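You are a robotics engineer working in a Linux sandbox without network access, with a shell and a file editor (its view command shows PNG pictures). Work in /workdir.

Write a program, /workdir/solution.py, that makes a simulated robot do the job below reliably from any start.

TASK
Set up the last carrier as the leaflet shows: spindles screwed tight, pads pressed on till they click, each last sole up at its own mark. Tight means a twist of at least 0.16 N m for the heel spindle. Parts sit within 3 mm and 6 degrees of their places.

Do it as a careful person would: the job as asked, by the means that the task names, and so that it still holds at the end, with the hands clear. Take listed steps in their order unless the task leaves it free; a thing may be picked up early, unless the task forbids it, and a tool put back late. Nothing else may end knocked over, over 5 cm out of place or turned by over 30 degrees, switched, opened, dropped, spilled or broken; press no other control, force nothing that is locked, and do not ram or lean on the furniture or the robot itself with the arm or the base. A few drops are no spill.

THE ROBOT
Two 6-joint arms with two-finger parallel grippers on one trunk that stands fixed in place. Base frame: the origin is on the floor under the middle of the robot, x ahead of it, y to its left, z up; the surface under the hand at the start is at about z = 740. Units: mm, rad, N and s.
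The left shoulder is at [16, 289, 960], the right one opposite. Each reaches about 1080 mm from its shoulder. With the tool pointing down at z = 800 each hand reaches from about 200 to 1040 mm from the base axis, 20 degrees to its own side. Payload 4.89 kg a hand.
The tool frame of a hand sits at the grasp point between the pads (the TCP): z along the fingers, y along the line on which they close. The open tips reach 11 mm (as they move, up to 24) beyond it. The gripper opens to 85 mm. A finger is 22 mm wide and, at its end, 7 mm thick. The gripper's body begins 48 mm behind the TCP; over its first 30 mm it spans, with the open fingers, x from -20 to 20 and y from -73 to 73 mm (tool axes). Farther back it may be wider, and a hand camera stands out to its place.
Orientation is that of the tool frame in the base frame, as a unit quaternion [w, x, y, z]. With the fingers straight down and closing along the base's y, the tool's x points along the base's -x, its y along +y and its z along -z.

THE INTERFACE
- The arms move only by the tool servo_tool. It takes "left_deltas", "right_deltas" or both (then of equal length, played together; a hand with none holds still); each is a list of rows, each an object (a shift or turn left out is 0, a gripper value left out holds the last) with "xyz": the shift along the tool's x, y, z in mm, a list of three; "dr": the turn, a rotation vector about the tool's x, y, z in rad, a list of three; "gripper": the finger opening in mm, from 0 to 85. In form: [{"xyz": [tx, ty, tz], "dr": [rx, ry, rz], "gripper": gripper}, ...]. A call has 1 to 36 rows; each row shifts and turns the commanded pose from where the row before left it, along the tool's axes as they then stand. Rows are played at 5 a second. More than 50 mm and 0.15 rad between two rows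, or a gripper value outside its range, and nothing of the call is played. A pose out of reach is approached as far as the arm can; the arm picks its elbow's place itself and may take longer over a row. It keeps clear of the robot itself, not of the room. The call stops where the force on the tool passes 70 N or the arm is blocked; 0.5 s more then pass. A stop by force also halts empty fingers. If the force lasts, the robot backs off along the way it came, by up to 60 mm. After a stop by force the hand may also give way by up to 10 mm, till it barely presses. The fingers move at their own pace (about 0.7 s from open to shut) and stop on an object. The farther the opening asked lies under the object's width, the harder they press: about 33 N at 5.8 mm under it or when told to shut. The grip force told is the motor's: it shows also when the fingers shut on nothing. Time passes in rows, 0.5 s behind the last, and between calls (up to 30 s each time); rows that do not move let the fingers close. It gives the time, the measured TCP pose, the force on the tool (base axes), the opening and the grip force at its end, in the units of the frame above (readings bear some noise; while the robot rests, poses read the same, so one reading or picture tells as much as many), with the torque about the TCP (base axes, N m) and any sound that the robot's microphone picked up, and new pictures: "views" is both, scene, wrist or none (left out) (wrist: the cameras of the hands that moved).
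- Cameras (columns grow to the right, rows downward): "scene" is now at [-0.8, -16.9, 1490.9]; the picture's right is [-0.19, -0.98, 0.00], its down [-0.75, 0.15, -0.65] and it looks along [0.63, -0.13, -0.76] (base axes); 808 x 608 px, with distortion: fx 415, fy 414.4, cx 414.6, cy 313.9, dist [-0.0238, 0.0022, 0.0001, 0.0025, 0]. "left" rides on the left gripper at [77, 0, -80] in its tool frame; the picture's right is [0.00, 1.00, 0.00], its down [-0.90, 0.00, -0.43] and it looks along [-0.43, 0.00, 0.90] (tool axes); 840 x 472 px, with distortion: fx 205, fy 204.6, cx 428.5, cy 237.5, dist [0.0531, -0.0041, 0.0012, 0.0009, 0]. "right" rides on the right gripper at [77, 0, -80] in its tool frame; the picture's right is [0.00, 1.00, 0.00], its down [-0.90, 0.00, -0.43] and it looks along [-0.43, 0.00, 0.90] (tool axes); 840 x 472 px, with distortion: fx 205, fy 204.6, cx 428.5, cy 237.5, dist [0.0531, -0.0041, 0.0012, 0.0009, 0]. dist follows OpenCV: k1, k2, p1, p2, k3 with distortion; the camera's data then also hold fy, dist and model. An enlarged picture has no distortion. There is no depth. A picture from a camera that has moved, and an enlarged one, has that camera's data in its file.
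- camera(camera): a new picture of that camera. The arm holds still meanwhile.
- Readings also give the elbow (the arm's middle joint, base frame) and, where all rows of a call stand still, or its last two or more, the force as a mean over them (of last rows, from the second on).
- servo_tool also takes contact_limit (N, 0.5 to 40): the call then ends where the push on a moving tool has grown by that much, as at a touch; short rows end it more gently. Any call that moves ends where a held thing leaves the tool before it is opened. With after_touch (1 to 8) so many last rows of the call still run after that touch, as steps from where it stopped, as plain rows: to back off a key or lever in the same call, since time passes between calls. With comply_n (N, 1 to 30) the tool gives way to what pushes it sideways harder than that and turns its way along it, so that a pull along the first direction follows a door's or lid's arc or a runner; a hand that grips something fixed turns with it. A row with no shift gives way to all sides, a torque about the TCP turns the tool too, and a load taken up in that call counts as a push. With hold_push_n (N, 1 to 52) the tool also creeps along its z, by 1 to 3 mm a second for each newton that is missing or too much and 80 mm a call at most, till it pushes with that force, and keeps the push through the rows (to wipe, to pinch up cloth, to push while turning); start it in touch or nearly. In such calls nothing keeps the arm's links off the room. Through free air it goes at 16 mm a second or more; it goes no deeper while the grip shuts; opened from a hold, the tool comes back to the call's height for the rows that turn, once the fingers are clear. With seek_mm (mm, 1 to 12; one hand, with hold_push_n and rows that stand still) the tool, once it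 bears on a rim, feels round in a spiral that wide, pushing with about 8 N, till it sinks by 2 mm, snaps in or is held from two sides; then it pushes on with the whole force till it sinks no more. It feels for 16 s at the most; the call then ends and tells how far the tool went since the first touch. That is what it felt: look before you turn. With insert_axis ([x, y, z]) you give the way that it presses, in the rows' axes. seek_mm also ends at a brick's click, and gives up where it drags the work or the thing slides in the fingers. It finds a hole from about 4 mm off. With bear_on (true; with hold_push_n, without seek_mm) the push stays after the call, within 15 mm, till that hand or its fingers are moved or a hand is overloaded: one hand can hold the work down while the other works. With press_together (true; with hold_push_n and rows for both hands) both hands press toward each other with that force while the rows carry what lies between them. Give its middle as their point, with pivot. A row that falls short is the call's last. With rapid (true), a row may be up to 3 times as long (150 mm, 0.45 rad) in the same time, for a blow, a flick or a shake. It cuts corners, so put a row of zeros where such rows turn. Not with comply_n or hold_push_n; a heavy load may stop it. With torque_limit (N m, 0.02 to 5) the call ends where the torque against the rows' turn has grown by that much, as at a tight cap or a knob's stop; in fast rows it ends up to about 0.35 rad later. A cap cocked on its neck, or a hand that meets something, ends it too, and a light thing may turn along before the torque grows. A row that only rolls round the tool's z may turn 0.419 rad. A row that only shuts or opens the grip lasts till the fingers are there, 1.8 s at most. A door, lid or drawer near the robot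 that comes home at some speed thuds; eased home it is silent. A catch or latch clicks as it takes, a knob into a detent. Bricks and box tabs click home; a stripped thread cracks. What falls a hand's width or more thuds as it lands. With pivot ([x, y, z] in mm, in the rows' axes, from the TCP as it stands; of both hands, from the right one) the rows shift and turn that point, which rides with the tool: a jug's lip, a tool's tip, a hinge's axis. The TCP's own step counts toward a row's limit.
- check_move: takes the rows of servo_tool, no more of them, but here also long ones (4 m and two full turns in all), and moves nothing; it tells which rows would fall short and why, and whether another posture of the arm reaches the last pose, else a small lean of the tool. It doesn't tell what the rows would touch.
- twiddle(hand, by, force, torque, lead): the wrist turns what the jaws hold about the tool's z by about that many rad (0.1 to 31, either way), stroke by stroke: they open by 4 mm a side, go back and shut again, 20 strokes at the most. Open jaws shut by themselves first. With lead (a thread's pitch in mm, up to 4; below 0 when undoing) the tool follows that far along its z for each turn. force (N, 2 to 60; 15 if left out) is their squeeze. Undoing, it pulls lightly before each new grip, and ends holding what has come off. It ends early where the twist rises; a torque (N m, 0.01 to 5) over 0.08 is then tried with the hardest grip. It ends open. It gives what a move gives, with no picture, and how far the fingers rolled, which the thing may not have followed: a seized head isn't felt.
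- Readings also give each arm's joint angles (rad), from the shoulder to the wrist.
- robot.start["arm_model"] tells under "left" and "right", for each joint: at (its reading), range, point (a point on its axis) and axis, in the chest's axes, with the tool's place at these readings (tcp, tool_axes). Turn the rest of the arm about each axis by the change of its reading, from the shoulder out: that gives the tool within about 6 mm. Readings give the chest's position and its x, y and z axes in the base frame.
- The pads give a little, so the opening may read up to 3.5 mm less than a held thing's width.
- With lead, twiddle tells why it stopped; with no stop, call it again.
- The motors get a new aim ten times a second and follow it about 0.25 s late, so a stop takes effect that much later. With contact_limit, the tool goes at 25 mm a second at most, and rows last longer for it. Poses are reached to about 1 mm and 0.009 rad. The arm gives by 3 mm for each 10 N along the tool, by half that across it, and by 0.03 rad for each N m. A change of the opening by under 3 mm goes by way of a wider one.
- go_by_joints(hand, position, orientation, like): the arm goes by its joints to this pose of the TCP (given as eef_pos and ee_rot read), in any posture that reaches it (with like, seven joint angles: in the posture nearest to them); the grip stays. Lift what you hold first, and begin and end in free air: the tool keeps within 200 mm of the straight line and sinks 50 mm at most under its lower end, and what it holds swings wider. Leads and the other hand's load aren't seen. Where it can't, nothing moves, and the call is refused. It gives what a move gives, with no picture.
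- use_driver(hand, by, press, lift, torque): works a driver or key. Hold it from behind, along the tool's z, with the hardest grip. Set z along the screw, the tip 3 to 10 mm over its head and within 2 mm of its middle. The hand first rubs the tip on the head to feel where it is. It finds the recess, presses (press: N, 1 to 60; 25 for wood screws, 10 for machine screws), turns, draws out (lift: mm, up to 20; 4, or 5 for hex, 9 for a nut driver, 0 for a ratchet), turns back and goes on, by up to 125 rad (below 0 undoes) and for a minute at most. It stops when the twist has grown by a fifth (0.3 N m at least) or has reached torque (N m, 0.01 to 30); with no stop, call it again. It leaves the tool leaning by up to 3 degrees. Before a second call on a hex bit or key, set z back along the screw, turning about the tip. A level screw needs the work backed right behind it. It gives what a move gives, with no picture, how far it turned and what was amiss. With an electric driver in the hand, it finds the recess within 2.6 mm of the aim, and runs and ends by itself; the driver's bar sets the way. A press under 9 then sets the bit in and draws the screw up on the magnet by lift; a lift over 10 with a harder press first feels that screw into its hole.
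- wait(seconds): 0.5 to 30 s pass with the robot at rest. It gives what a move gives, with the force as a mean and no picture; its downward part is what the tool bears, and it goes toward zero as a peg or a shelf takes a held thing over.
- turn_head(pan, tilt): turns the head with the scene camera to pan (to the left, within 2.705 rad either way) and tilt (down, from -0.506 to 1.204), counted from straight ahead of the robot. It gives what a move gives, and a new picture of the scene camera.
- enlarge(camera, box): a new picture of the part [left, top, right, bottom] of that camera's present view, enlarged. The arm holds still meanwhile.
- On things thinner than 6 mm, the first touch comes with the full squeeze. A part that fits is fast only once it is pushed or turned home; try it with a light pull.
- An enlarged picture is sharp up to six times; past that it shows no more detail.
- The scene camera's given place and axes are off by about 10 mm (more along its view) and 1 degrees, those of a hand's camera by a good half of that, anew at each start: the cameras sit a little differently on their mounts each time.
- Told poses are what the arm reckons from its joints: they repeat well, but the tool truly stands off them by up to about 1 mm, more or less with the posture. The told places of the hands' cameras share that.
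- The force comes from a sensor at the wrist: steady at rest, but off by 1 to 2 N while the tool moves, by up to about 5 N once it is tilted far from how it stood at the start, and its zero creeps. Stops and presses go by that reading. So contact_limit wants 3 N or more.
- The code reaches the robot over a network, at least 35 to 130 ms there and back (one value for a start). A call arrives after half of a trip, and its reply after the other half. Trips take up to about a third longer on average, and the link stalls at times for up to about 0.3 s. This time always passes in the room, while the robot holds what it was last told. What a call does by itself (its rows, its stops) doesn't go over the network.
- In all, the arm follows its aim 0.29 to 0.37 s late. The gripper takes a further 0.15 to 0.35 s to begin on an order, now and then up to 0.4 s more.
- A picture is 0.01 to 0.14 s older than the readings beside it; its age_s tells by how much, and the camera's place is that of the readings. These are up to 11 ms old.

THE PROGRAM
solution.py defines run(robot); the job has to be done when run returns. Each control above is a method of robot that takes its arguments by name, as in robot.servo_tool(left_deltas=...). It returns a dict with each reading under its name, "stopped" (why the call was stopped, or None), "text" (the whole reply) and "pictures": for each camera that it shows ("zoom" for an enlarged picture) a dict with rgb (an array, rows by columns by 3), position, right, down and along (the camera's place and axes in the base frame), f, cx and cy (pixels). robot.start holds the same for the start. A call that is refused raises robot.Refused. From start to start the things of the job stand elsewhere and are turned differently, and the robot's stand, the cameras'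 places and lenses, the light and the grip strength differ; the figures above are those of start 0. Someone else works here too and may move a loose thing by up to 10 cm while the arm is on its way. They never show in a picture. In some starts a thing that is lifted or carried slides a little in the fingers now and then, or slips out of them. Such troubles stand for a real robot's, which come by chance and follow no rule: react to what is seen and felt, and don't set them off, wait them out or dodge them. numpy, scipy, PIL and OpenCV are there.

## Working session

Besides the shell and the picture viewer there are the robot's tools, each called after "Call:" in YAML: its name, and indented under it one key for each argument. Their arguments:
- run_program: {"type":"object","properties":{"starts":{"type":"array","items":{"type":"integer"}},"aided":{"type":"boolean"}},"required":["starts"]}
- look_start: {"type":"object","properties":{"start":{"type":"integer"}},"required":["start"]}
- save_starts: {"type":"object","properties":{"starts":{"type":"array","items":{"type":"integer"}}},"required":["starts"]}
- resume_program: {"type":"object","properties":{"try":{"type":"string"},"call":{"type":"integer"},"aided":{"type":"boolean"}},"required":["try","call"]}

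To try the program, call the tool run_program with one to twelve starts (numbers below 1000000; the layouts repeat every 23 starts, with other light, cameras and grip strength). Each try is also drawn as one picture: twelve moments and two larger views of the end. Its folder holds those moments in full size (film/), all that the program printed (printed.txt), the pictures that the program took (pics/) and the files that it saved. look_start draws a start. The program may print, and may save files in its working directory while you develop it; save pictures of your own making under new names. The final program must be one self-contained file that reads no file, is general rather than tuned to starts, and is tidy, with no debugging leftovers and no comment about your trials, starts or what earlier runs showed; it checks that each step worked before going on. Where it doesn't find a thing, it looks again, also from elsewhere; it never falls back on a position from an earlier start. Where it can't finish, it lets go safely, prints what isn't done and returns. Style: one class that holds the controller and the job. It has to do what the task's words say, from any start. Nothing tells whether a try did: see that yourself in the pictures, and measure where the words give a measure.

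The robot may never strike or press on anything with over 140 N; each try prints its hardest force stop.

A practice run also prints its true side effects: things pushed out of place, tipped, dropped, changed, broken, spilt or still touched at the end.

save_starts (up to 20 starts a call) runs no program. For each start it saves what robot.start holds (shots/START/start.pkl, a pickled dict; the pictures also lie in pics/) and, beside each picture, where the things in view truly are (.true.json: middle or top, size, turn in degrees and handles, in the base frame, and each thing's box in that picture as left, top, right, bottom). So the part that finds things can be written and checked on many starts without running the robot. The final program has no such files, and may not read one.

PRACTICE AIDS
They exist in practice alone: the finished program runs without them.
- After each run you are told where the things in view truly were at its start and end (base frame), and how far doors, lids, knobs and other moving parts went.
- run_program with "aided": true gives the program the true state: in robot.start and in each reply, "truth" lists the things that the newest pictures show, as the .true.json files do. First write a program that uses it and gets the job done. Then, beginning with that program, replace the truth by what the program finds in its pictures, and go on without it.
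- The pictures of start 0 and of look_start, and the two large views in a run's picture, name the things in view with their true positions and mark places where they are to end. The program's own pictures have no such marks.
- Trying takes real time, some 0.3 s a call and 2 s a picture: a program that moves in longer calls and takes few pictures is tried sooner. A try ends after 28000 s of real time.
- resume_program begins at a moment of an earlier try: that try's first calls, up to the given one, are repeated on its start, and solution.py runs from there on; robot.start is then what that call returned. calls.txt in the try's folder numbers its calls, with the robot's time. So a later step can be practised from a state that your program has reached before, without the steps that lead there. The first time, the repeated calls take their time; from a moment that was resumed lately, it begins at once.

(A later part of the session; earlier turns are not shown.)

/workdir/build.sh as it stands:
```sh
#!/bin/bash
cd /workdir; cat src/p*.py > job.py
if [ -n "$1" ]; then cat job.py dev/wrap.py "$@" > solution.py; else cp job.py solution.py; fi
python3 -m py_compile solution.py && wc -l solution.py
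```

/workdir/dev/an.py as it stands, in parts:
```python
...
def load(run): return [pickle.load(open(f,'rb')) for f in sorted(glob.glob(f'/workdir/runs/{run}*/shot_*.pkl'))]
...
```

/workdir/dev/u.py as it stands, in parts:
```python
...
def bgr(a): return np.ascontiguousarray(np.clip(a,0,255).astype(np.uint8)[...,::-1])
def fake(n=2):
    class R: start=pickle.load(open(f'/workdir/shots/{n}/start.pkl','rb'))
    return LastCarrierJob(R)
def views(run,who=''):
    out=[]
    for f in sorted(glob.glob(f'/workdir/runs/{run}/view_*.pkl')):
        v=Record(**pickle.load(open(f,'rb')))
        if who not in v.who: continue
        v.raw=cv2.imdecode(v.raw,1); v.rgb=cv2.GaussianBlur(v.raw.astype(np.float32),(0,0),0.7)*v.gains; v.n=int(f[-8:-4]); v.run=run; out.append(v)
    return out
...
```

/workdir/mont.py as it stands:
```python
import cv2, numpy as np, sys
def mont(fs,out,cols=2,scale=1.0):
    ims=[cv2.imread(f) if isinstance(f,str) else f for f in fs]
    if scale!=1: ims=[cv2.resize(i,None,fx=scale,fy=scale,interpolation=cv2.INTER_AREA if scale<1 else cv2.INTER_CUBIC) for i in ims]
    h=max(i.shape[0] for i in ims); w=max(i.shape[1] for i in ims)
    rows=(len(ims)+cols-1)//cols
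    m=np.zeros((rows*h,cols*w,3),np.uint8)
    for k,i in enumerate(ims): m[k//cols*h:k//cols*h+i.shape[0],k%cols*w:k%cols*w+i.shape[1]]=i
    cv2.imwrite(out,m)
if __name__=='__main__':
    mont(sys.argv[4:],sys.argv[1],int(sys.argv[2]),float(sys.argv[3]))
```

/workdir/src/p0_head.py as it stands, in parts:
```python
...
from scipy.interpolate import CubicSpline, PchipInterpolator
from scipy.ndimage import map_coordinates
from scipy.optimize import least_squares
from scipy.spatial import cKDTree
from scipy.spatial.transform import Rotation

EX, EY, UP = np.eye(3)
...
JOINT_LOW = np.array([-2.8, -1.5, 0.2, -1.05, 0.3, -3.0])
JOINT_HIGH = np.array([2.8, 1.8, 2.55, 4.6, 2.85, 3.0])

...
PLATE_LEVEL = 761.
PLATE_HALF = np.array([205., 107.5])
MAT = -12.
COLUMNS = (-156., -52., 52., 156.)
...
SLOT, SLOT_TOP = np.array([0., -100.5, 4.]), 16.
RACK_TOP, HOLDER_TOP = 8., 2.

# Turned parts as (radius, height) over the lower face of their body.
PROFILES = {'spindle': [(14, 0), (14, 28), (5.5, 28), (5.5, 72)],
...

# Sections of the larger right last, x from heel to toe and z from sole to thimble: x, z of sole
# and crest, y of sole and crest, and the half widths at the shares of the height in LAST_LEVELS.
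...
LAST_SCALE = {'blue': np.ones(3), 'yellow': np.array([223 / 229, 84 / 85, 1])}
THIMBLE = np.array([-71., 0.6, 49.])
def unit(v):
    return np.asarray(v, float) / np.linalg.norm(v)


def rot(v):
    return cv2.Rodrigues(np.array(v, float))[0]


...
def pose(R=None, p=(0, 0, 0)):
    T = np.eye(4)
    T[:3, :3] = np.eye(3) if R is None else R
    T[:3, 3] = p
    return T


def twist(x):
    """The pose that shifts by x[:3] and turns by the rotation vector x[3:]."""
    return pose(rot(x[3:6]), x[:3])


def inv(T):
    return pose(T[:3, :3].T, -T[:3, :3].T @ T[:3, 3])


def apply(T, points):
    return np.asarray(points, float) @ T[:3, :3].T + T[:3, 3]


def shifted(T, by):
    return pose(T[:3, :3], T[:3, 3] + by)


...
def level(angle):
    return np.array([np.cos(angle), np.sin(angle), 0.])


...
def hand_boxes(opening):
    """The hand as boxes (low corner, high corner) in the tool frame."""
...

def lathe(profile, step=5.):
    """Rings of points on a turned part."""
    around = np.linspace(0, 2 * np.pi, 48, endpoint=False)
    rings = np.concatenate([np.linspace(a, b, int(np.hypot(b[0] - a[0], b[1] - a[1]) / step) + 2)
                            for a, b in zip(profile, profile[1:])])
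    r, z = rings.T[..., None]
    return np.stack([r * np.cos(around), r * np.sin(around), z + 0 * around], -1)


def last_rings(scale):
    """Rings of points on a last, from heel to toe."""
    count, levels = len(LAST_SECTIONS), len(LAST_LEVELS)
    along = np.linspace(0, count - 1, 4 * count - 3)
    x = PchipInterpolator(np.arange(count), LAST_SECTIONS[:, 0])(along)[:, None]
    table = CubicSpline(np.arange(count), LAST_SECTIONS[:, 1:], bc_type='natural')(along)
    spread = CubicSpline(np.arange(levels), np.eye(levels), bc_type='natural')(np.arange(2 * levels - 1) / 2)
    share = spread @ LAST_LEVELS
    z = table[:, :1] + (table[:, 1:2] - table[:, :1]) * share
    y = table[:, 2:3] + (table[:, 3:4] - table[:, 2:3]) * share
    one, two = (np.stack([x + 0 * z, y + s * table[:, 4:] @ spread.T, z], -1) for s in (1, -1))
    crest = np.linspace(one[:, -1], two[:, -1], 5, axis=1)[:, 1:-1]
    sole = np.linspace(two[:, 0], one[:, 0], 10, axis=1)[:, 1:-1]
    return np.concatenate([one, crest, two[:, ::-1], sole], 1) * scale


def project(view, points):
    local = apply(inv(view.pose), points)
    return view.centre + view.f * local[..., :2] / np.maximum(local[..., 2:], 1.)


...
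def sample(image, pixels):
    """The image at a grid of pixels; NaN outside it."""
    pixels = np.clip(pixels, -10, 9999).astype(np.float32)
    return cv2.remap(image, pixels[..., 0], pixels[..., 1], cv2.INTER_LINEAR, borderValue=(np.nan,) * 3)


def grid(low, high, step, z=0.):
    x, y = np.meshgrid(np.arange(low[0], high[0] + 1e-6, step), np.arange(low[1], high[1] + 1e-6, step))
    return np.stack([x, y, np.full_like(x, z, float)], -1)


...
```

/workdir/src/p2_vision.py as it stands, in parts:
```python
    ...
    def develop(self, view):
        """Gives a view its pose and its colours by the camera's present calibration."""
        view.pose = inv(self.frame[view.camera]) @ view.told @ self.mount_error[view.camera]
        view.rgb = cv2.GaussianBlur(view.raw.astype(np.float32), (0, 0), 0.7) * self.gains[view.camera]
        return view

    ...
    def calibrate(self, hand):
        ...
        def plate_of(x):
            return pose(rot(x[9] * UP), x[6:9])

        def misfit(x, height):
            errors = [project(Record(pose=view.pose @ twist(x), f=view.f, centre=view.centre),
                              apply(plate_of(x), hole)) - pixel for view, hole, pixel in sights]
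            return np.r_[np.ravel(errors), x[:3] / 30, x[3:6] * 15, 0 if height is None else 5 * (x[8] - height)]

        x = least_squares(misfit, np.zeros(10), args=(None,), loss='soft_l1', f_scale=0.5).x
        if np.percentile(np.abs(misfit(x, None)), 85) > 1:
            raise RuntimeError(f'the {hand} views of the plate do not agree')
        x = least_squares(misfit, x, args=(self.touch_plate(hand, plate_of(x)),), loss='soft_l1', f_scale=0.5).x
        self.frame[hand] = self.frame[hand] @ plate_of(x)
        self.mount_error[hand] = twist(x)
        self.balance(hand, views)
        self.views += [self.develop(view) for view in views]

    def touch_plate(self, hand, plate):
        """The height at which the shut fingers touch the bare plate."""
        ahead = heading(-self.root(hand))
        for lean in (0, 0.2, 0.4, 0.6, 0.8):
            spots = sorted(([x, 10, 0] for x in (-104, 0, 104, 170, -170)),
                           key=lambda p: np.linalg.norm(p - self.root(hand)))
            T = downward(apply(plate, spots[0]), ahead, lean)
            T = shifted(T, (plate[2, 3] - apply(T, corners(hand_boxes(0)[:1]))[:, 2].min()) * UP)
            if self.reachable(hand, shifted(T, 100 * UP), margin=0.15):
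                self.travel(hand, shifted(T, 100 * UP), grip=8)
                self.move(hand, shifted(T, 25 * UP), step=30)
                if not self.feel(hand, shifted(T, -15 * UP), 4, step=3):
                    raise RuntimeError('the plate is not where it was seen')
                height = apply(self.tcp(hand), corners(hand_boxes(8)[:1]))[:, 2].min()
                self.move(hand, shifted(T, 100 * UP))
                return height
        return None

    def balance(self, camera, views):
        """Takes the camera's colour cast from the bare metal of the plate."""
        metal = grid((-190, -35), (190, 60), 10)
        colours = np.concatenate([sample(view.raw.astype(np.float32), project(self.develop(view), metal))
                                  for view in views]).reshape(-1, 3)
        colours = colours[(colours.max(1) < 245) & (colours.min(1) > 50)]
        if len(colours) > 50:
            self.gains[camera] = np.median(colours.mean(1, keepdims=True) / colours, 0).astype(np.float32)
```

```bash
cd /workdir; python3 - <<'EOF'
import re
s=open('src/p0_head.py').read()
s=s.replace("JOINT_HIGH = np.array([2.8, 1.8, 2.55, 4.6, 2.85, 3.0])","JOINT_HIGH = np.array([2.8, 1.8, 2.68, 4.6, 2.85, 3.0])")
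s=s.replace("from scipy.ndimage import map_coordinates\n","").replace("from scipy.spatial import cKDTree\n","")
a=s.index("# Turned parts as"); b=s.index("# Sections of the larger")
s=s[:a]+'''# Colours as hue, its range and the least saturation.
TINTS = {'red': (3, 10, 0.42), 'orange': (19, 5, 0.55), 'yellow': (51, 11.5, 0.3), 'blue': (213, 16, 0.23)}

# The small parts: profile as (radius, height) over their seat, colour, how far they reach under
# the seat, the seat's height in store, and the grip: its height, the width there and the opening.
KINDS = {
    'spindle': Record(profile=[(14, 0), (14, 28), (5.5, 28), (5.5, 72)], colour=None, stub=10.,
                      stored=RACK_TOP, grip=30., width=28., opening=44.),
    'post': Record(profile=[(10, 0), (10, 63), (4, 63), (4, 71)], colour=None, stub=11.,
                   stored=RACK_TOP, grip=49., width=20., opening=38.),
    'pad': Record(profile=[(15, 0), (15, 16)], colour='red', stub=0.,
                  stored=MAT, grip=27., width=30., opening=46.),
    'tag': Record(profile=[(1, 0), (1, 34)], section=(20, 2), colour=None, stub=12.,
                  stored=HOLDER_TOP, grip=40., width=4., opening=26.),
    'hole': Record(profile=[(5.5, -0.1), (5.5, 0)], colour=None),
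    'slot': Record(profile=[(1, 0), (1, SLOT_TOP)], section=(25, 7), colour=None)}

'''+s[b:]
a=s.index("def lathe("); b=s.index("def last_rings")
s=s[:a]+'''def lathe(profile, section=None):
    """Rings of points on a turned part, or on a block with these half sizes."""
    if section is None:
        loop = np.array([level(angle)[:2] for angle in np.arange(48) * np.pi / 24])
    else:
        turns = np.array([[1, -1], [1, 1], [-1, 1], [-1, -1], [1, -1]]) * section
        loop = np.concatenate([np.linspace(a, b, int(np.abs(b - a).max() / 3) + 1, endpoint=False)
                               for a, b in zip(turns, turns[1:])])
    steps = [np.linspace(a, b, int(np.abs(np.subtract(b, a)).max() / 4) + 1, endpoint=False)
             for a, b in zip(profile, profile[1:])]
    return np.array([np.c_[r * loop, np.full(len(loop), z)] for r, z in np.vstack(steps + [profile[-1]])])


'''+s[b:]
s=s.replace('''def project(view, points):''','''def solid(rings, creased=True):
    """The edges of the surface through the rings, each with the normals of its two faces."""
    caps = [np.broadcast_to(ring.mean(0), (1,) + ring.shape) for ring in (rings[0], rings[-1])]
    here = np.concatenate([caps[0], rings, caps[1]])
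    ahead = np.roll(here, -1, 1)
    normals = np.cross(ahead[:-1] - here[1:], ahead[1:] - here[:-1])
    normals *= np.sign((normals * (here[1:] - rings.mean((0, 1)))).sum())
    normals /= np.linalg.norm(normals, axis=2, keepdims=True)
    around = here[1:-1], ahead[1:-1], normals[:-1], normals[1:]
    along = here[:-1], here[1:], np.roll(normals, 1, 1), normals
    a, b, one, two = (np.concatenate([x, y]).reshape(-1, 3) for x, y in zip(around, along))
    return Record(at=(a + b) / 2, run=b - a, one=one, two=two, sharp=(one * two).sum(1) < 0.5, creased=creased)


def new_part(kind, T, colour=None, foot=None):
    if kind == 'last':
        size = LAST_SCALE[colour] * [1, 1 if foot == 'R' else -1, 1]
        rings = last_rings(size)
        part = Record(colour=colour, foot=foot, thimble=THIMBLE * size, stub=0.)
    else:
        part = Record(**vars(KINDS[kind]))
        rings = lathe(part.profile, getattr(part, 'section', None))
    vars(part).update(kind=kind, pose=T, rings=rings, edges=solid(rings, kind != 'last'), placed=False,
                      middle=(rings.min((0, 1)) + rings.max((0, 1))) / 2)
    return part


def project(view, points):''')
s=s.replace('''def grid(low''','''def tint(rgb, colour):
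    """How surely each pixel has that colour, from 0 to 1."""
    hue, spread, least = TINTS[colour]
    hsv = cv2.cvtColor(np.nan_to_num(rgb).astype(np.float32).reshape(-1, 1, 3), cv2.COLOR_RGB2HSV)
    h, s, v = np.moveaxis(hsv.reshape(rgb.shape), -1, 0)
    fits = np.minimum((spread - np.abs((h - hue + 180) % 360 - 180)) / 4, (s - least) / 0.12)
    return np.clip(np.minimum(fits, (v - 25) / 15) + 0.5, 0, 1)


def grid(low''')
open('src/p0_head.py','w').write(s)

s=open('src/p2_vision.py').read()
a=s.index("    def touch_plate"); b=s.index("    def balance")
s=s[:a]+s[b:]
a=s.index("        def misfit(x, height)"); b=s.index("        self.frame[hand] = self.frame[hand] @ plate_of(x)")
s=s[:a]+'''        def misfit(x):
            errors = [project(Record(pose=view.pose @ twist(x), f=view.f, centre=view.centre),
                              apply(plate_of(x), hole)) - pixel for view, hole, pixel in sights]
            height = self.frame[hand][2, 3] + x[8] - PLATE_LEVEL
            return np.r_[np.ravel(errors), x[:3] / 30, x[3:6] * 15, height / 3]

        x = least_squares(misfit, np.zeros(10), loss='soft_l1', f_scale=0.5).x
        if np.percentile(np.abs(misfit(x)), 85) > 1:
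            raise RuntimeError(f'the {hand} views of the plate do not agree')
'''+s[b:]
s=s.replace('''        view.rgb = cv2.GaussianBlur(view.raw''','''        view.screens = [(inv(view.pose) @ inv(self.frame[view.camera]) @ T, hand_boxes(opening))
                        for T, opening in view.hands.values()]
        view.rgb = cv2.GaussianBlur(view.raw''')
open('src/p2_vision.py','w').write(s)
EOF
cat > src/p3_fit.py <<'EOF'

    # ---------------------------------------------------------------- matching parts to pictures

    @staticmethod
    def in_sight(view, points):
        """Which points lie within the view and behind neither hand."""
        pixels, local = project(view, points), apply(inv(view.pose), points)
        free = (local[:, 2] > 20) & (pixels > 3).all(1) & (pixels < np.array(view.rgb.shape[1::-1]) - 4).all(1)
        for tool, boxes in view.screens:
            start, eye = apply(inv(tool), local)[:, None, None], inv(tool)[:3, 3]
            shares = (boxes[:8] + [[-0.5], [0.5]] - start) / (eye - start + 1e-9)
            free &= ~(shares.min(2).max(2).clip(0) < shares.max(2).min(2).clip(None, 1)).any(1)
        return free

    @staticmethod
    def contour(part, T, view):
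        """The part's edges as the view shows them: points, directions across them and lengths."""
        edges = part.edges
        ray = apply(inv(T), view.pose[:3, 3]) - edges.at
        one, two = ((ray * normal).sum(1) > 0 for normal in (edges.one, edges.two))
        keep = (one != two) | (one & edges.sharp & edges.creased)
        ray = ray[keep] / np.linalg.norm(ray[keep], axis=1, keepdims=True)
        outward, run = (edges.one + edges.two)[keep], edges.run[keep]
        across = np.where(edges.sharp[keep, None], np.cross(run, ray), np.cross(np.cross(ray, outward), ray))
        across *= np.sign((across * outward).sum(1, keepdims=True))
        across /= np.linalg.norm(across, axis=1, keepdims=True) + 1e-9
        return Record(at=apply(T, edges.at[keep]), across=across @ T[:3, :3].T, outer=(one != two)[keep],
                      length=np.abs((run * np.cross(across, ray)).sum(1)))

    @staticmethod
    def contrast(part, edge, inner, outer):
        """How much the colours on the two sides of each edge point look like the part's edge."""
        step = np.linalg.norm(inner - outer, axis=-1) / (np.linalg.norm(inner + outer, axis=-1) / 2 + 30)
        if part.colour:
            inside, outside = tint(inner, part.colour), tint(outer, part.colour)
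            step *= np.where(edge.outer[:, None], (inside - outside).clip(0), inside * outside)
        return np.nan_to_num(step)

    def fit(self, part, views, slack, reach=6., axes=None):
        """Draws the part onto its edges in the views and gives the share of them that is seen.

        slack tells how far it may shift along and turn about the axes, reach how far to search.
        """
        pivot = pose(p=apply(part.pose, part.middle)) if axes is None else axes
        start, x, stiffness = inv(pivot) @ part.pose, np.zeros(6), np.diag(1 / np.square(slack))
        for span in np.geomspace(reach, 1.2, 9):
            normal, pull, seen, total = stiffness.copy(), -stiffness @ x, 0., 1e-6
            for view in views:
                edge = self.contour(part, part.pose, view)
                length = edge.length * self.in_sight(view, edge.at)
                pixel = np.linalg.norm(pivot[:3, 3] - view.pose[:3, 3]) / view.f
                offsets, gap = np.linspace(-1, 1, 25) * (span + pixel), max(0.6, 1.3 * pixel, span / 6)
                sides = [sample(view.rgb, project(view, edge.at[:, None] + (offsets + side)[:, None]
                                                  * edge.across[:, None])) for side in (-gap, gap)]
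                strength = self.contrast(part, edge, *sides)
                peak = (strength * np.exp(-0.5 * (offsets / offsets[-1]) ** 2)).argmax(1)
                top = strength[np.arange(len(peak)), peak]
                ridge = (strength - 0.7 * top[:, None]).clip(1e-9) * (np.abs(offsets - offsets[peak, None]) <= gap)
                miss = (ridge * offsets).sum(1) / ridge.sum(1)
                found = length * np.minimum(top / 0.1, 1) ** 2 * (peak % 24 > 0)
                weight = found / (1 + (2.5 * miss / offsets[-1]) ** 2) ** 2 / (0.3 + pixel) ** 2 / 5
                across = edge.across @ pivot[:3, :3]
                slopes = np.c_[across, np.cross(apply(inv(pivot), edge.at) - x[:3], across)]
                normal += slopes.T @ (slopes * weight[:, None])
                pull += slopes.T @ (weight * miss)
                seen += found[np.abs(miss) < 0.5 + pixel].sum()
                total += max(length.sum(), 0.4 * edge.length.sum())
            x += np.linalg.solve(normal, pull)
            part.pose = pivot @ twist(x) @ start
        return seen / total

    def scan(self, part, view, rests, step, least):
        """Poses, best first, at which the view shows the part in one of its ways of resting."""
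        hits, tile = [], 20 * step
        shifts = grid((-tile / 2,) * 2, (tile / 2 - step,) * 2, step).reshape(-1, 3)
        for spot in grid(BENCH[0] + tile / 2, BENCH[1] + tile / 2, tile).reshape(-1, 3):
            around = spot + shifts + apply(rests[0], part.middle)[2] * UP
            visible = self.in_sight(view, around)
            if part.colour:
                visible &= tint(sample(view.rgb, project(view, around)[None])[0], part.colour) > 0.5
            for rest in rests if visible.any() else ():
                T = shifted(rest, spot - apply(rest, part.middle) * [1, 1, 0])
                edge = self.contour(part, T, view)
                points = edge.at[:, None] + shifts[visible]
                inner, outer = (sample(view.rgb, project(view, points + side * edge.across[:, None]))
                                for side in (-0.8 * step, 0.8 * step))
                scores = edge.length @ np.minimum(self.contrast(part, edge, inner, outer) / 0.2, 1)
                if not part.colour:
                    aside = np.cross(edge.across, unit(view.pose[:3, 3] - T[:3, 3]))[:, None]
                    ends = [sample(view.rgb, project(view, points + side * aside)) for side in (-step, step)]
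                    scores -= edge.length @ np.minimum(self.contrast(part, edge, *ends) / 0.2, 1)
                scores /= edge.length.sum()
                hits += [(scores[i], shifted(T, shifts[visible][i])) for i in np.flatnonzero(scores > least)]
        return sorted(hits, key=lambda hit: -hit[0])
EOF
sed -i 's/^MAT = -12.$/MAT = -12.\nBENCH = np.array([[-520., -270.], [520., 170.]])/' src/p0_head.py
./build.sh
cat >> dev/u.py <<'EOF'
def screens(v):
    v.screens=[(inv(v.pose)@inv(v.frame)@T,hand_boxes(o)) for T,o in v.hands.values()]; return v
def draw(im,j,part,v,c=(0,255,0),s=1):
    e=j.contour(part,part.pose,v); ok=j.in_sight(v,e.at)
    for p in project(v,e.at[ok])*s+(s-1)/2: cv2.circle(im,(int(round(p[0])),int(round(p[1]))),0,c,-1)
    return im
def crop(j,part,v,size=240,half=None):
    uv=project(v,apply(part.pose,part.rings.reshape(-1,3))); c=(uv.min(0)+uv.max(0))/2; h=half or np.ptp(uv,axis=0).max()*0.65+5; s=size/2/h
    M=np.array([[s,0,size/2-s*c[0]],[0,s,size/2-s*c[1]]]); im=cv2.warpAffine(bgr(v.rgb*(150/max(np.percentile(v.rgb,80),40))),M,(size,size),flags=cv2.INTER_CUBIC)
    e=j.contour(part,part.pose,v); ok=j.in_sight(v,e.at)
    for p in project(v,e.at[ok])@M[:,:2].T+M[:,2]: cv2.circle(im,(int(round(p[0])),int(round(p[1]))),0,(0,255,0),-1)
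    return im
def label(im,t): cv2.putText(im,t,(3,12),0,0.42,(255,255,255),1); return im
EOF
sed -i 's/v.run=run; out.append(v)/v.run=run; out.append(screens(v))/' dev/u.py
cat > dev/v3.py <<'EOF'
from u import *
import time
j=fake(); ims=[]
for run in ('012_start0','012_start9','012_start33'):
  for v in views(run,'>/run')[:6]:
    for kind in ('spindle','post','pad','tag'):
        t=time.time(); p=new_part(kind,np.eye(4))
        rests=[pose(rot(a*UP),p.stored*UP) for a in ((0,) if kind!='tag' else np.arange(0,3.1,0.26))]
        if kind=='tag' and v.n not in (23,38): continue
        hits=j.scan(p,v,rests,2.,0.2); keep=[]
        for s,T in hits:
            if all(np.linalg.norm(T[:2,3]-K[:2,3])>15 for _,K in keep): keep.append((s,T))
            if len(keep)>5: break
        out=[]
        for s,T in keep:
            p.pose=T; q=j.fit(p,[v],[5,5,.3,.003,.003,.1 if kind=='tag' else .001],3); out.append(f'{s:.2f}/{q:.2f}({p.pose[0,3]:.1f},{p.pose[1,3]:.1f})')
        print(run[9:],v.n,kind,f'{time.time()-t:.1f}s',*out)
EOF
cd dev; python3 v3.py
```

```text
712 solution.py
0 19 spindle 1.7s 0.33/0.63(-259.6,-180.1) 0.31/0.61(-381.0,-180.5) 0.29/0.58(-320.2,-180.1) 0.29/0.74(-441.0,-180.7) 0.29/0.46(-144.4,-212.6) 0.28/0.49(-221.0,-211.8)
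0 19 post 1.6s 0.32/0.14(-317.8,-6.6) 0.22/0.33(-165.0,-219.5) 0.22/0.37(-307.7,11.9) 0.22/0.32(-232.6,-219.2)
0 19 pad 0.5s 0.78/0.74(-209.2,-203.5) 0.71/0.64(-122.0,-203.7)
0 21 spindle 1.8s 0.42/0.62(-380.9,-181.1) 0.41/0.61(-321.5,-180.6) 0.33/0.69(-441.1,-181.1) 0.32/0.65(-259.3,-180.8) 0.21/0.13(-377.7,41.9) 0.20/0.04(-360.0,2.0)
0 21 post 1.8s 0.35/0.76(-316.0,-184.7) 0.34/0.22(-375.1,57.1) 0.31/0.10(-362.5,21.1) 0.31/0.47(-426.6,-205.9) 0.27/0.18(-382.0,74.1) 0.26/0.02(-355.9,3.8)
0 21 pad 0.5s
0 23 spindle 2.1s 0.34/0.79(-260.9,-181.1) 0.32/0.76(-320.9,-181.1) 0.30/0.48(-196.5,-211.4) 0.29/0.51(-120.6,-213.6) 0.27/0.89(-380.4,-181.4) 0.25/0.38(-145.7,-108.5)
0 23 post 2.1s 0.36/0.00(-97.3,2.0) 0.35/0.00(-98.2,-14.1) 0.30/0.00(-98.5,-54.0) 0.30/0.30(-120.4,-223.1) 0.27/0.00(-98.3,-30.2) 0.24/0.00(-99.8,-69.9)
0 23 pad 0.6s 0.83/0.95(-121.2,-204.4) 0.76/0.79(-205.9,-203.9) 0.56/0.55(151.4,-224.6) 0.56/0.64(200.4,-155.0)
0 23 tag 8.3s 0.59/0.94(-1.7,-182.4) 0.58/0.00(-104.2,16.0) 0.58/0.64(-104.1,-244.8) 0.58/0.61(-84.2,-245.0) 0.56/0.65(-119.9,-244.7) 0.55/0.01(-106.0,-43.8)
0 38 spindle 1.9s 0.35/0.54(152.5,-231.1) 0.27/0.45(190.0,-169.0) 0.23/0.44(-96.5,-212.3) 0.20/0.43(301.5,-194.3)
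0 38 post 1.9s 0.55/0.93(258.7,-182.6) 0.54/0.97(318.0,-182.6) 0.32/0.38(146.8,-239.6) 0.27/0.25(183.5,-181.5) 0.23/0.84(378.6,-182.4) 0.21/0.29(-72.1,-218.7)
0 38 pad 0.5s 0.73/0.70(198.8,-157.4) 0.69/0.85(158.3,-224.4) 0.64/0.73(-118.4,-205.7)
0 38 tag 7.7s 0.70/0.97(96.4,-10.6) 0.63/0.97(95.9,5.6) 0.62/0.67(151.0,-102.6) 0.57/0.96(95.2,21.9) 0.57/0.60(81.3,-246.3) 0.56/0.99(0.8,-183.2)
0 40 spindle 1.9s 0.28/0.44(214.7,-169.0) 0.22/0.47(179.8,-230.9) 0.21/0.27(341.3,-29.9) 0.20/0.45(259.4,-189.6) 0.20/0.54(435.4,-190.4)
0 40 post 1.9s 0.53/0.90(259.5,-182.4) 0.50/0.91(438.8,-182.5) 0.43/0.87(379.1,-182.6) 0.41/0.88(319.3,-182.6) 0.30/0.31(229.5,-183.1) 0.27/0.37(338.3,-24.1)
0 40 pad 0.5s 0.70/0.70(202.4,-157.3) 0.58/0.65(163.4,-225.3)
0 42 spindle 2.2s 0.30/0.44(217.7,-156.0) 0.29/0.50(378.6,-183.0) 0.26/0.32(318.6,-181.7) 0.20/0.44(184.2,-216.4) 0.20/0.55(264.9,-185.3) 0.20/0.30(253.0,92.6)
0 42 post 2.3s 0.46/0.93(260.1,-182.1) 0.33/0.79(379.5,-181.8) 0.33/0.81(319.9,-181.9) 0.31/0.40(254.2,84.7) 0.30/0.55(261.1,65.8) 0.24/0.29(235.7,-158.5)
0 42 pad 0.6s 0.74/0.70(203.0,-155.5) 0.47/0.49(159.6,-223.5)
9 19 spindle 1.8s 0.33/0.64(-380.9,-181.1) 0.32/0.79(-441.0,-181.2) 0.31/0.42(-260.0,-182.8) 0.27/0.45(-195.7,-193.7) 0.27/0.54(-320.9,-183.7) 0.21/0.18(-342.5,-34.8)
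9 19 post 1.9s 0.24/0.06(-343.0,-18.6) 0.22/0.25(-347.1,-59.4) 0.21/0.29(-209.0,-203.3) 0.20/0.15(-346.3,-44.9)
9 19 pad 0.6s 0.66/0.68(-182.6,-183.8)
9 21 spindle 2.2s 0.49/0.70(-322.2,-182.2) 0.30/0.51(-381.2,-181.9) 0.30/0.56(-258.6,-183.4) 0.28/0.61(-441.2,-181.8)
9 21 post 2.2s 0.41/0.55(-317.8,-180.1) 0.25/0.61(-363.1,-179.3) 0.23/0.34(-395.9,42.3) 0.23/0.64(-260.1,-182.1) 0.22/0.41(-387.2,18.4) 0.21/0.46(-111.4,-106.1)
9 21 pad 0.5s
9 23 spindle 2.3s 0.35/0.72(-261.0,-181.1) 0.34/0.73(-321.1,-181.2) 0.30/0.52(-171.6,-193.5) 0.27/0.88(-381.0,-181.5) 0.24/0.51(-30.9,-232.8) 0.24/0.46(69.5,-156.8)
9 23 post 2.3s 0.25/0.02(-116.2,-60.6) 0.25/0.26(51.0,-170.6) 0.24/0.64(-241.4,-194.2) 0.22/0.26(-164.0,-202.7) 0.22/0.40(-36.8,-239.6) 0.22/0.01(-117.2,-10.2)
9 23 pad 0.5s 0.75/0.86(-179.6,-182.7) 0.71/0.54(90.7,-141.0) 0.63/0.71(-22.4,-225.8) 0.52/0.56(155.8,-224.9)
9 23 tag 8.9s 0.60/0.63(-116.1,-243.0) 0.60/0.64(-96.0,-242.9) 0.56/0.58(-56.7,-102.4) 0.55/0.97(-1.6,-182.8) 0.54/0.58(-151.4,-102.4) 0.52/0.61(-142.3,-242.9)
9 38 spindle 2.0s 0.29/0.51(92.5,-157.2) 0.26/0.59(156.8,-231.9) 0.22/0.06(99.3,-30.1) 0.21/0.53(-4.5,-232.7)
9 38 post 2.1s 0.43/0.90(258.4,-182.9) 0.42/0.88(317.6,-183.1) 0.36/0.06(102.7,-25.0) 0.26/0.43(153.7,-236.1) 0.25/0.07(100.4,-64.4) 0.24/0.05(103.3,-40.7)
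9 38 pad 0.6s 0.79/0.76(90.6,-143.6) 0.69/0.87(162.6,-224.6) 0.66/0.73(-17.2,-226.7) 0.63/0.63(-180.3,-182.8)
9 38 tag 8.0s 0.63/0.61(150.3,-103.3) 0.56/0.93(0.6,-183.2) 0.55/0.80(105.8,-247.0) 0.54/0.68(81.8,-247.0) 0.53/0.78(6.3,-106.0) 0.52/0.77(52.9,-247.0)
9 40 spindle 1.8s 0.25/0.29(319.9,-69.5) 0.23/0.49(184.7,-231.6) 0.22/0.37(378.9,-187.2) 0.21/0.48(116.7,-157.2) 0.20/0.49(435.6,-191.0)
9 40 post 1.8s 0.44/0.93(259.8,-183.0) 0.38/0.87(379.2,-183.1) 0.38/0.91(438.8,-183.1) 0.35/0.92(319.6,-183.0) 0.31/0.38(323.1,-29.5) 0.28/0.49(326.8,0.1)
9 40 pad 0.5s 0.72/0.57(91.2,-142.1) 0.65/0.66(167.3,-225.2)
9 42 spindle 2.3s 0.26/0.49(378.5,-183.5) 0.24/0.48(319.5,-180.6) 0.23/0.44(119.3,-144.3) 0.23/0.56(264.7,-185.4) 0.22/0.12(254.9,58.6) 0.22/0.09(254.4,76.7)
9 42 post 2.3s 0.38/0.95(260.0,-182.3) 0.35/0.76(379.4,-182.2) 0.35/0.22(248.0,84.6) 0.34/0.22(256.2,65.5) 0.30/0.16(260.6,49.9) 0.28/0.84(319.8,-182.2)
9 42 pad 0.5s 0.76/0.72(94.1,-141.8) 0.60/0.69(168.7,-222.1)
33 19 spindle 1.9s 0.33/0.50(-320.3,-184.0) 0.31/0.61(-380.8,-181.0) 0.29/0.52(-259.6,-181.9) 0.29/0.74(-440.8,-181.6) 0.28/0.42(-140.7,-206.9) 0.22/0.52(-101.2,-158.8)
33 19 post 1.8s 0.25/0.45(-328.2,-2.1) 0.24/0.44(-321.3,-21.7) 0.23/0.28(-128.7,-175.6) 0.22/0.43(-160.8,-215.3) 0.22/0.47(-327.3,16.5) 0.20/0.64(-322.0,-195.0)
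33 19 pad 0.5s 0.71/0.54(-72.8,-143.7) 0.67/0.70(-120.4,-197.8)
33 21 spindle 1.8s 0.34/0.46(-260.3,-180.0) 0.34/0.71(-381.3,-181.1) 0.31/0.77(-441.4,-181.1) 0.31/0.59(-321.0,-181.2) 0.21/0.41(-368.9,79.7)
33 21 post 1.8s 0.23/0.37(-359.0,43.1) 0.23/0.61(-419.2,-211.1) 0.22/0.28(-386.1,77.0) 0.20/0.28(-357.0,29.1)
33 21 pad 0.5s
33 23 spindle 2.1s 0.32/0.79(-261.1,-180.9) 0.32/0.55(-116.4,-206.5) 0.31/0.82(-320.7,-181.1) 0.28/0.92(-380.4,-181.5) 0.27/0.50(-76.7,-158.1) 0.25/0.45(104.3,-187.2)
33 23 post 2.2s 0.30/0.38(-115.8,-212.6) 0.22/0.30(-79.3,-171.3) 0.21/0.02(-109.2,-12.2)
33 23 pad 0.6s 0.84/0.95(-117.2,-196.4) 0.80/0.74(-72.7,-144.7) 0.71/0.55(130.7,-175.6) 0.71/0.60(179.5,-181.7)
33 23 tag 8.8s 0.60/0.74(-151.4,-101.1) 0.56/0.01(-116.7,-7.9) 0.56/0.91(-1.4,-182.2) 0.55/0.04(-116.9,-40.2) 0.54/0.03(-117.0,-24.1) 0.53/0.55(-57.9,-101.8)
33 38 spindle 2.3s 0.31/0.50(127.9,-189.1) 0.30/0.45(171.3,-192.9) 0.29/0.02(106.3,-14.5) 0.27/0.04(114.0,-28.6) 0.21/0.03(113.8,-44.2) 0.21/0.39(-92.6,-206.3)
33 38 post 2.3s 0.50/0.98(317.7,-182.7) 0.48/0.94(258.5,-182.6) 0.42/0.02(110.0,-12.8) 0.36/0.02(109.9,-28.2) 0.26/0.24(126.0,-197.0) 0.25/0.01(109.6,-44.6)
33 38 pad 0.6s 0.71/0.95(130.1,-177.6) 0.70/0.76(178.2,-183.9) 0.69/0.52(-72.4,-143.6) 0.65/0.72(-114.3,-197.8)
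33 38 tag 8.9s 0.63/0.68(150.5,-103.0) 0.58/0.43(121.6,-10.4) 0.57/0.95(0.9,-183.1) 0.55/0.12(117.6,-26.0) 0.55/0.43(105.1,-244.4) 0.55/0.64(122.6,12.0)
33 40 spindle 2.0s 0.25/0.32(323.4,-67.0) 0.24/0.47(195.6,-193.7) 0.23/0.42(324.5,-48.0) 0.23/0.38(334.2,-24.5) 0.22/0.42(152.4,-188.7) 0.21/0.30(379.6,-187.1)
33 40 post 1.9s 0.45/0.90(259.7,-183.1) 0.42/0.90(379.0,-183.2) 0.42/0.92(438.7,-183.1) 0.39/0.95(319.3,-183.1) 0.27/0.40(328.4,-52.2) 0.26/0.26(329.4,-10.2)
33 40 pad 0.5s 0.85/0.69(133.5,-178.7) 0.80/0.73(181.7,-184.6)
33 42 spindle 2.2s 0.33/0.48(379.0,-183.7) 0.27/0.42(320.0,-181.8) 0.27/0.46(155.4,-176.1) 0.25/0.52(198.7,-180.7) 0.24/0.06(267.0,44.6) 0.21/0.10(261.2,60.6)
33 42 post 2.2s 0.45/0.95(259.8,-182.5) 0.34/0.22(261.5,64.3) 0.34/0.72(379.2,-182.2) 0.33/0.19(254.1,83.6) 0.33/0.79(319.6,-182.3) 0.29/0.05(268.2,50.3)
33 42 pad 0.5s 0.75/0.72(182.0,-182.6) 0.68/0.71(133.6,-176.7)
```

```bash
cd /workdir/dev; cat > v4.py <<'EOF'
from u import *
j=fake(); ims=[]
for run in ('012_start0','012_start33'):
  V={v.n:v for v in views(run)}
  for n,kind,xy in ((19,'spindle',(-320,-182)),(19,'spindle',(-440,-182)),(21,'spindle',(-260,-182)),(23,'spindle',(-320,-182)),(40,'post',(320,-182)),(38,'post',(260,-182)),(38,'tag',(0,-182.5)),(38,'pad',(200,-157) if run[-1]=='0' else (130,-177)),(40,'pad',(163,-225) if run[-1]=='0' else (180,-184)),(23,'slot',(0,-100.5)),(38,'slot',(0,-100.5)),(23,'hole',(-156,-52.5))):
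    p=new_part(kind,np.eye(4)); p.pose=pose(p=[*xy,getattr(p,'stored',0)]); q=j.fit(p,[V[n]],[5,5,.3,.003,.003,.001],3)
    ims.append(label(crop(j,p,V[n],300),f'{kind} {q:.2f} {p.pose[:3,3]}'))
mont(ims,'/tmp/a.png',6)
EOF
python3 v4.py
```

```text
(no output)
```

View /tmp/a.png

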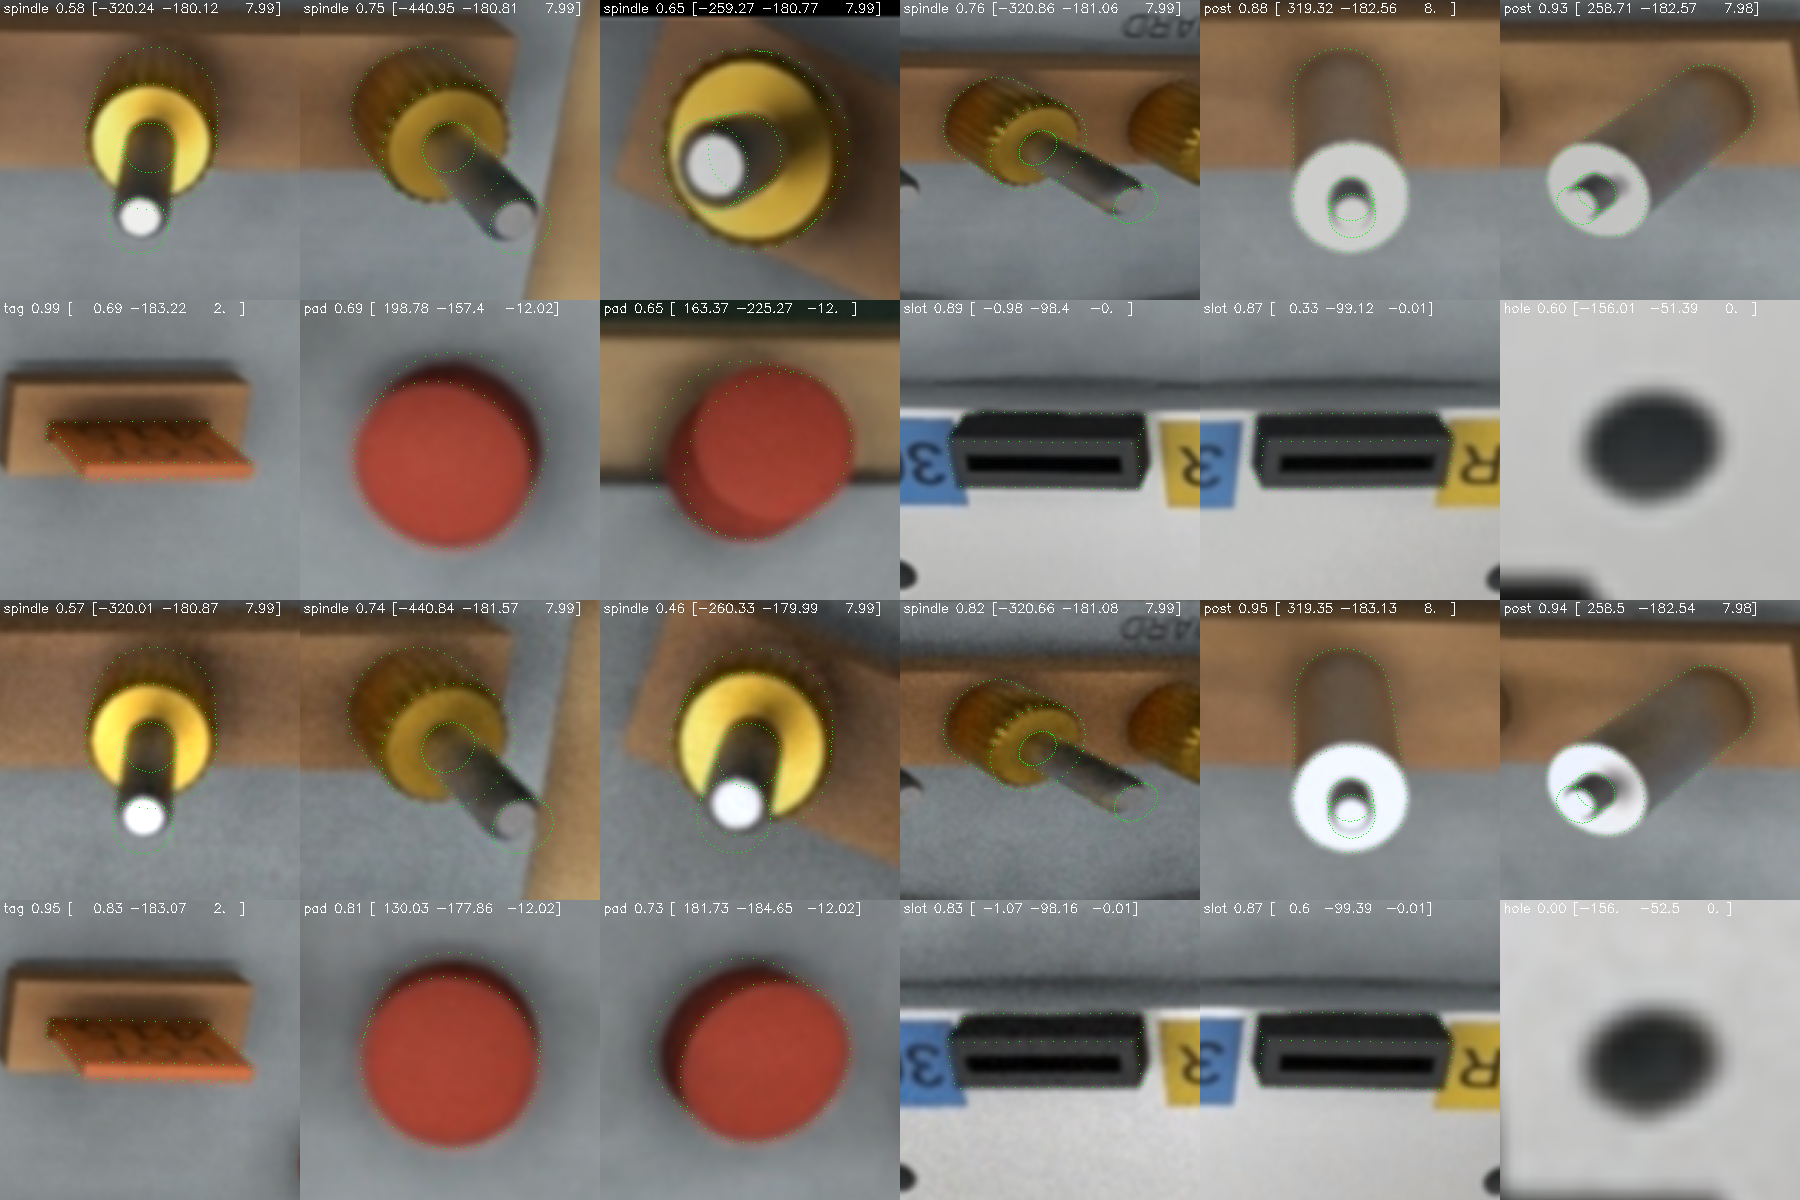

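```bash
cd /workdir/dev; cat an.py | head -30; python3 - <<'EOF'
import pickle,glob
for r in ('009_start2','009_start3','009_start8'):
  for f in sorted(glob.glob(f'/workdir/runs/{r}/shot_*.pkl')):
    d=pickle.load(open(f,'rb')); print(r,f[-8:],d['tag'],round(d['pic']['f']),[k for k in d] if f.endswith('000.pkl') or f.endswith('001.pkl') else '')
EOF
ls ../runs/009_start2
```

```text
import sys, glob; sys.path.insert(0,'/workdir/dev'); sys.path.insert(0,'/workdir')
from lib import *
from mont import mont
from scipy.optimize import least_squares
def load(run): return [pickle.load(open(f,'rb')) for f in sorted(glob.glob(f'/workdir/runs/{run}*/shot_*.pkl'))]
def camT(p):
    R=np.array([p['right'],p['down'],p['along']]).T; U,_,V=np.linalg.svd(R); return pose(U@V,p['position'])
def delta(x): return pose(rot(x[3:6]),x[:3])
def project(p,C,X):
    c=apply(inv(C),X); x=c[...,0]/c[...,2]; y=c[...,1]/c[...,2]
    if 'dist' in p:
        k1,k2,p1,p2,k3=p['dist']; r2=x*x+y*y; f=1+k1*r2+k2*r2*r2+k3*r2**3
        x,y=x*f+2*p1*x*y+p2*(r2+2*x*x), y*f+p1*(r2+2*y*y)+2*p2*x*y
    return np.stack([p['cx']+p['f']*x,p['cy']+p.get('fy',p['f'])*y],-1)
def rays(p,C,uv):
    K=np.array([[p['f'],0,p['cx']],[0,p.get('fy',p['f']),p['cy']],[0,0,1]])
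    n=cv2.undistortPointsIter(np.asarray(uv,float).reshape(-1,1,2),K,np.array(p.get('dist',np.zeros(5))),None,None,(3,40,1e-6)).reshape(-1,2)
    return np.c_[n,np.ones(len(n))]@C[:3,:3].T
def onplane(p,C,uv,z):
    r=rays(p,C,uv); return C[:3,3]+r*((z-C[2,3])/r[:,2])[:,None]
def rectify(p,C,P,z,box,s):
    xs=np.arange(box[0],box[2],1/s); ys=np.arange(box[3],box[1],-1/s)
    X,Y=np.meshgrid(xs,ys); uv=project(p,C,apply(P,np.stack([X,Y,np.full_like(X,z)],-1))).astype(np.float32)
    return cv2.remap(p['rgb'],uv[...,0],uv[...,1],cv2.INTER_CUBIC)
def plateT(truth):
    t=[t for t in truth if t['name']=='carrier plate'][0]
    return pose(rot([0,0,np.radians(t['yaw'])]),[t['centre'][0],t['centre'][1],0])
def bgr(a): return np.ascontiguousarray(a[...,::-1])
009_start2 _001.pkl plate 329 ['tag', 'cam', 'pic', 'left', 'right', 'truth']
009_start2 _002.pkl plate 416 
009_start2 _003.pkl plate 337 
009_start2 _004.pkl post_hover 688 
009_start2 _005.pkl post_held 567 
009_start2 _006.pkl post_over 205 
009_start2 _007.pkl  3941 
009_start2 _008.pkl post_set 640 
009_start2 _009.pkl pad_hover 1022 
009_start2 _010.pkl pad_held 567 
009_start2 _011.pkl  3127 
009_start2 _012.pkl pad_over 945 
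009_start2 _013.pkl  3836 
009_start3 _001.pkl plate 345 ['tag', 'cam', 'pic', 'left', 'right', 'truth']
009_start3 _002.pkl plate 517 
009_start3 _003.pkl plate 346 
009_start3 _004.pkl  2134 
009_start3 _005.pkl  2134 
009_start3 _006.pkl  2134 
009_start3 _007.pkl tag_hover 841 
009_start3 _008.pkl tag_held 567 
009_start3 _009.pkl tag_over 928 
009_start3 _010.pkl  3827 
009_start8 _001.pkl plate 333 ['tag', 'cam', 'pic', 'left', 'right', 'truth']
009_start8 _002.pkl plate 424 
009_start8 _003.pkl plate 336 
009_start8 _004.pkl spindle_hover 867 
009_start8 _005.pkl spindle_over 748 
cal_right.pkl
calls.txt
film
film.png
pics
printed.txt
shot_001.pkl
shot_002.pkl
shot_003.pkl
shot_004.pkl
shot_005.pkl
shot_006.pkl
shot_007.pkl
shot_008.pkl
shot_009.pkl
shot_010.pkl
shot_011.pkl
shot_012.pkl
shot_013.pkl
solution.py
```

```bash
cd /workdir/dev; python3 - <<'EOF'
import pickle,cv2,sys
sys.path.insert(0,'..')
from mont import mont
L=lambda r,n: pickle.load(open(f'/workdir/runs/009_start{r}/shot_{n:03d}.pkl','rb'))['pic']['rgb'][...,::-1].copy()
mont([L(8,4),L(8,5),L(2,4),L(2,5),L(2,9),L(2,10),L(2,12),L(3,8)],'/tmp/a.png',2,1)
EOF
```

```text
(no output)
```

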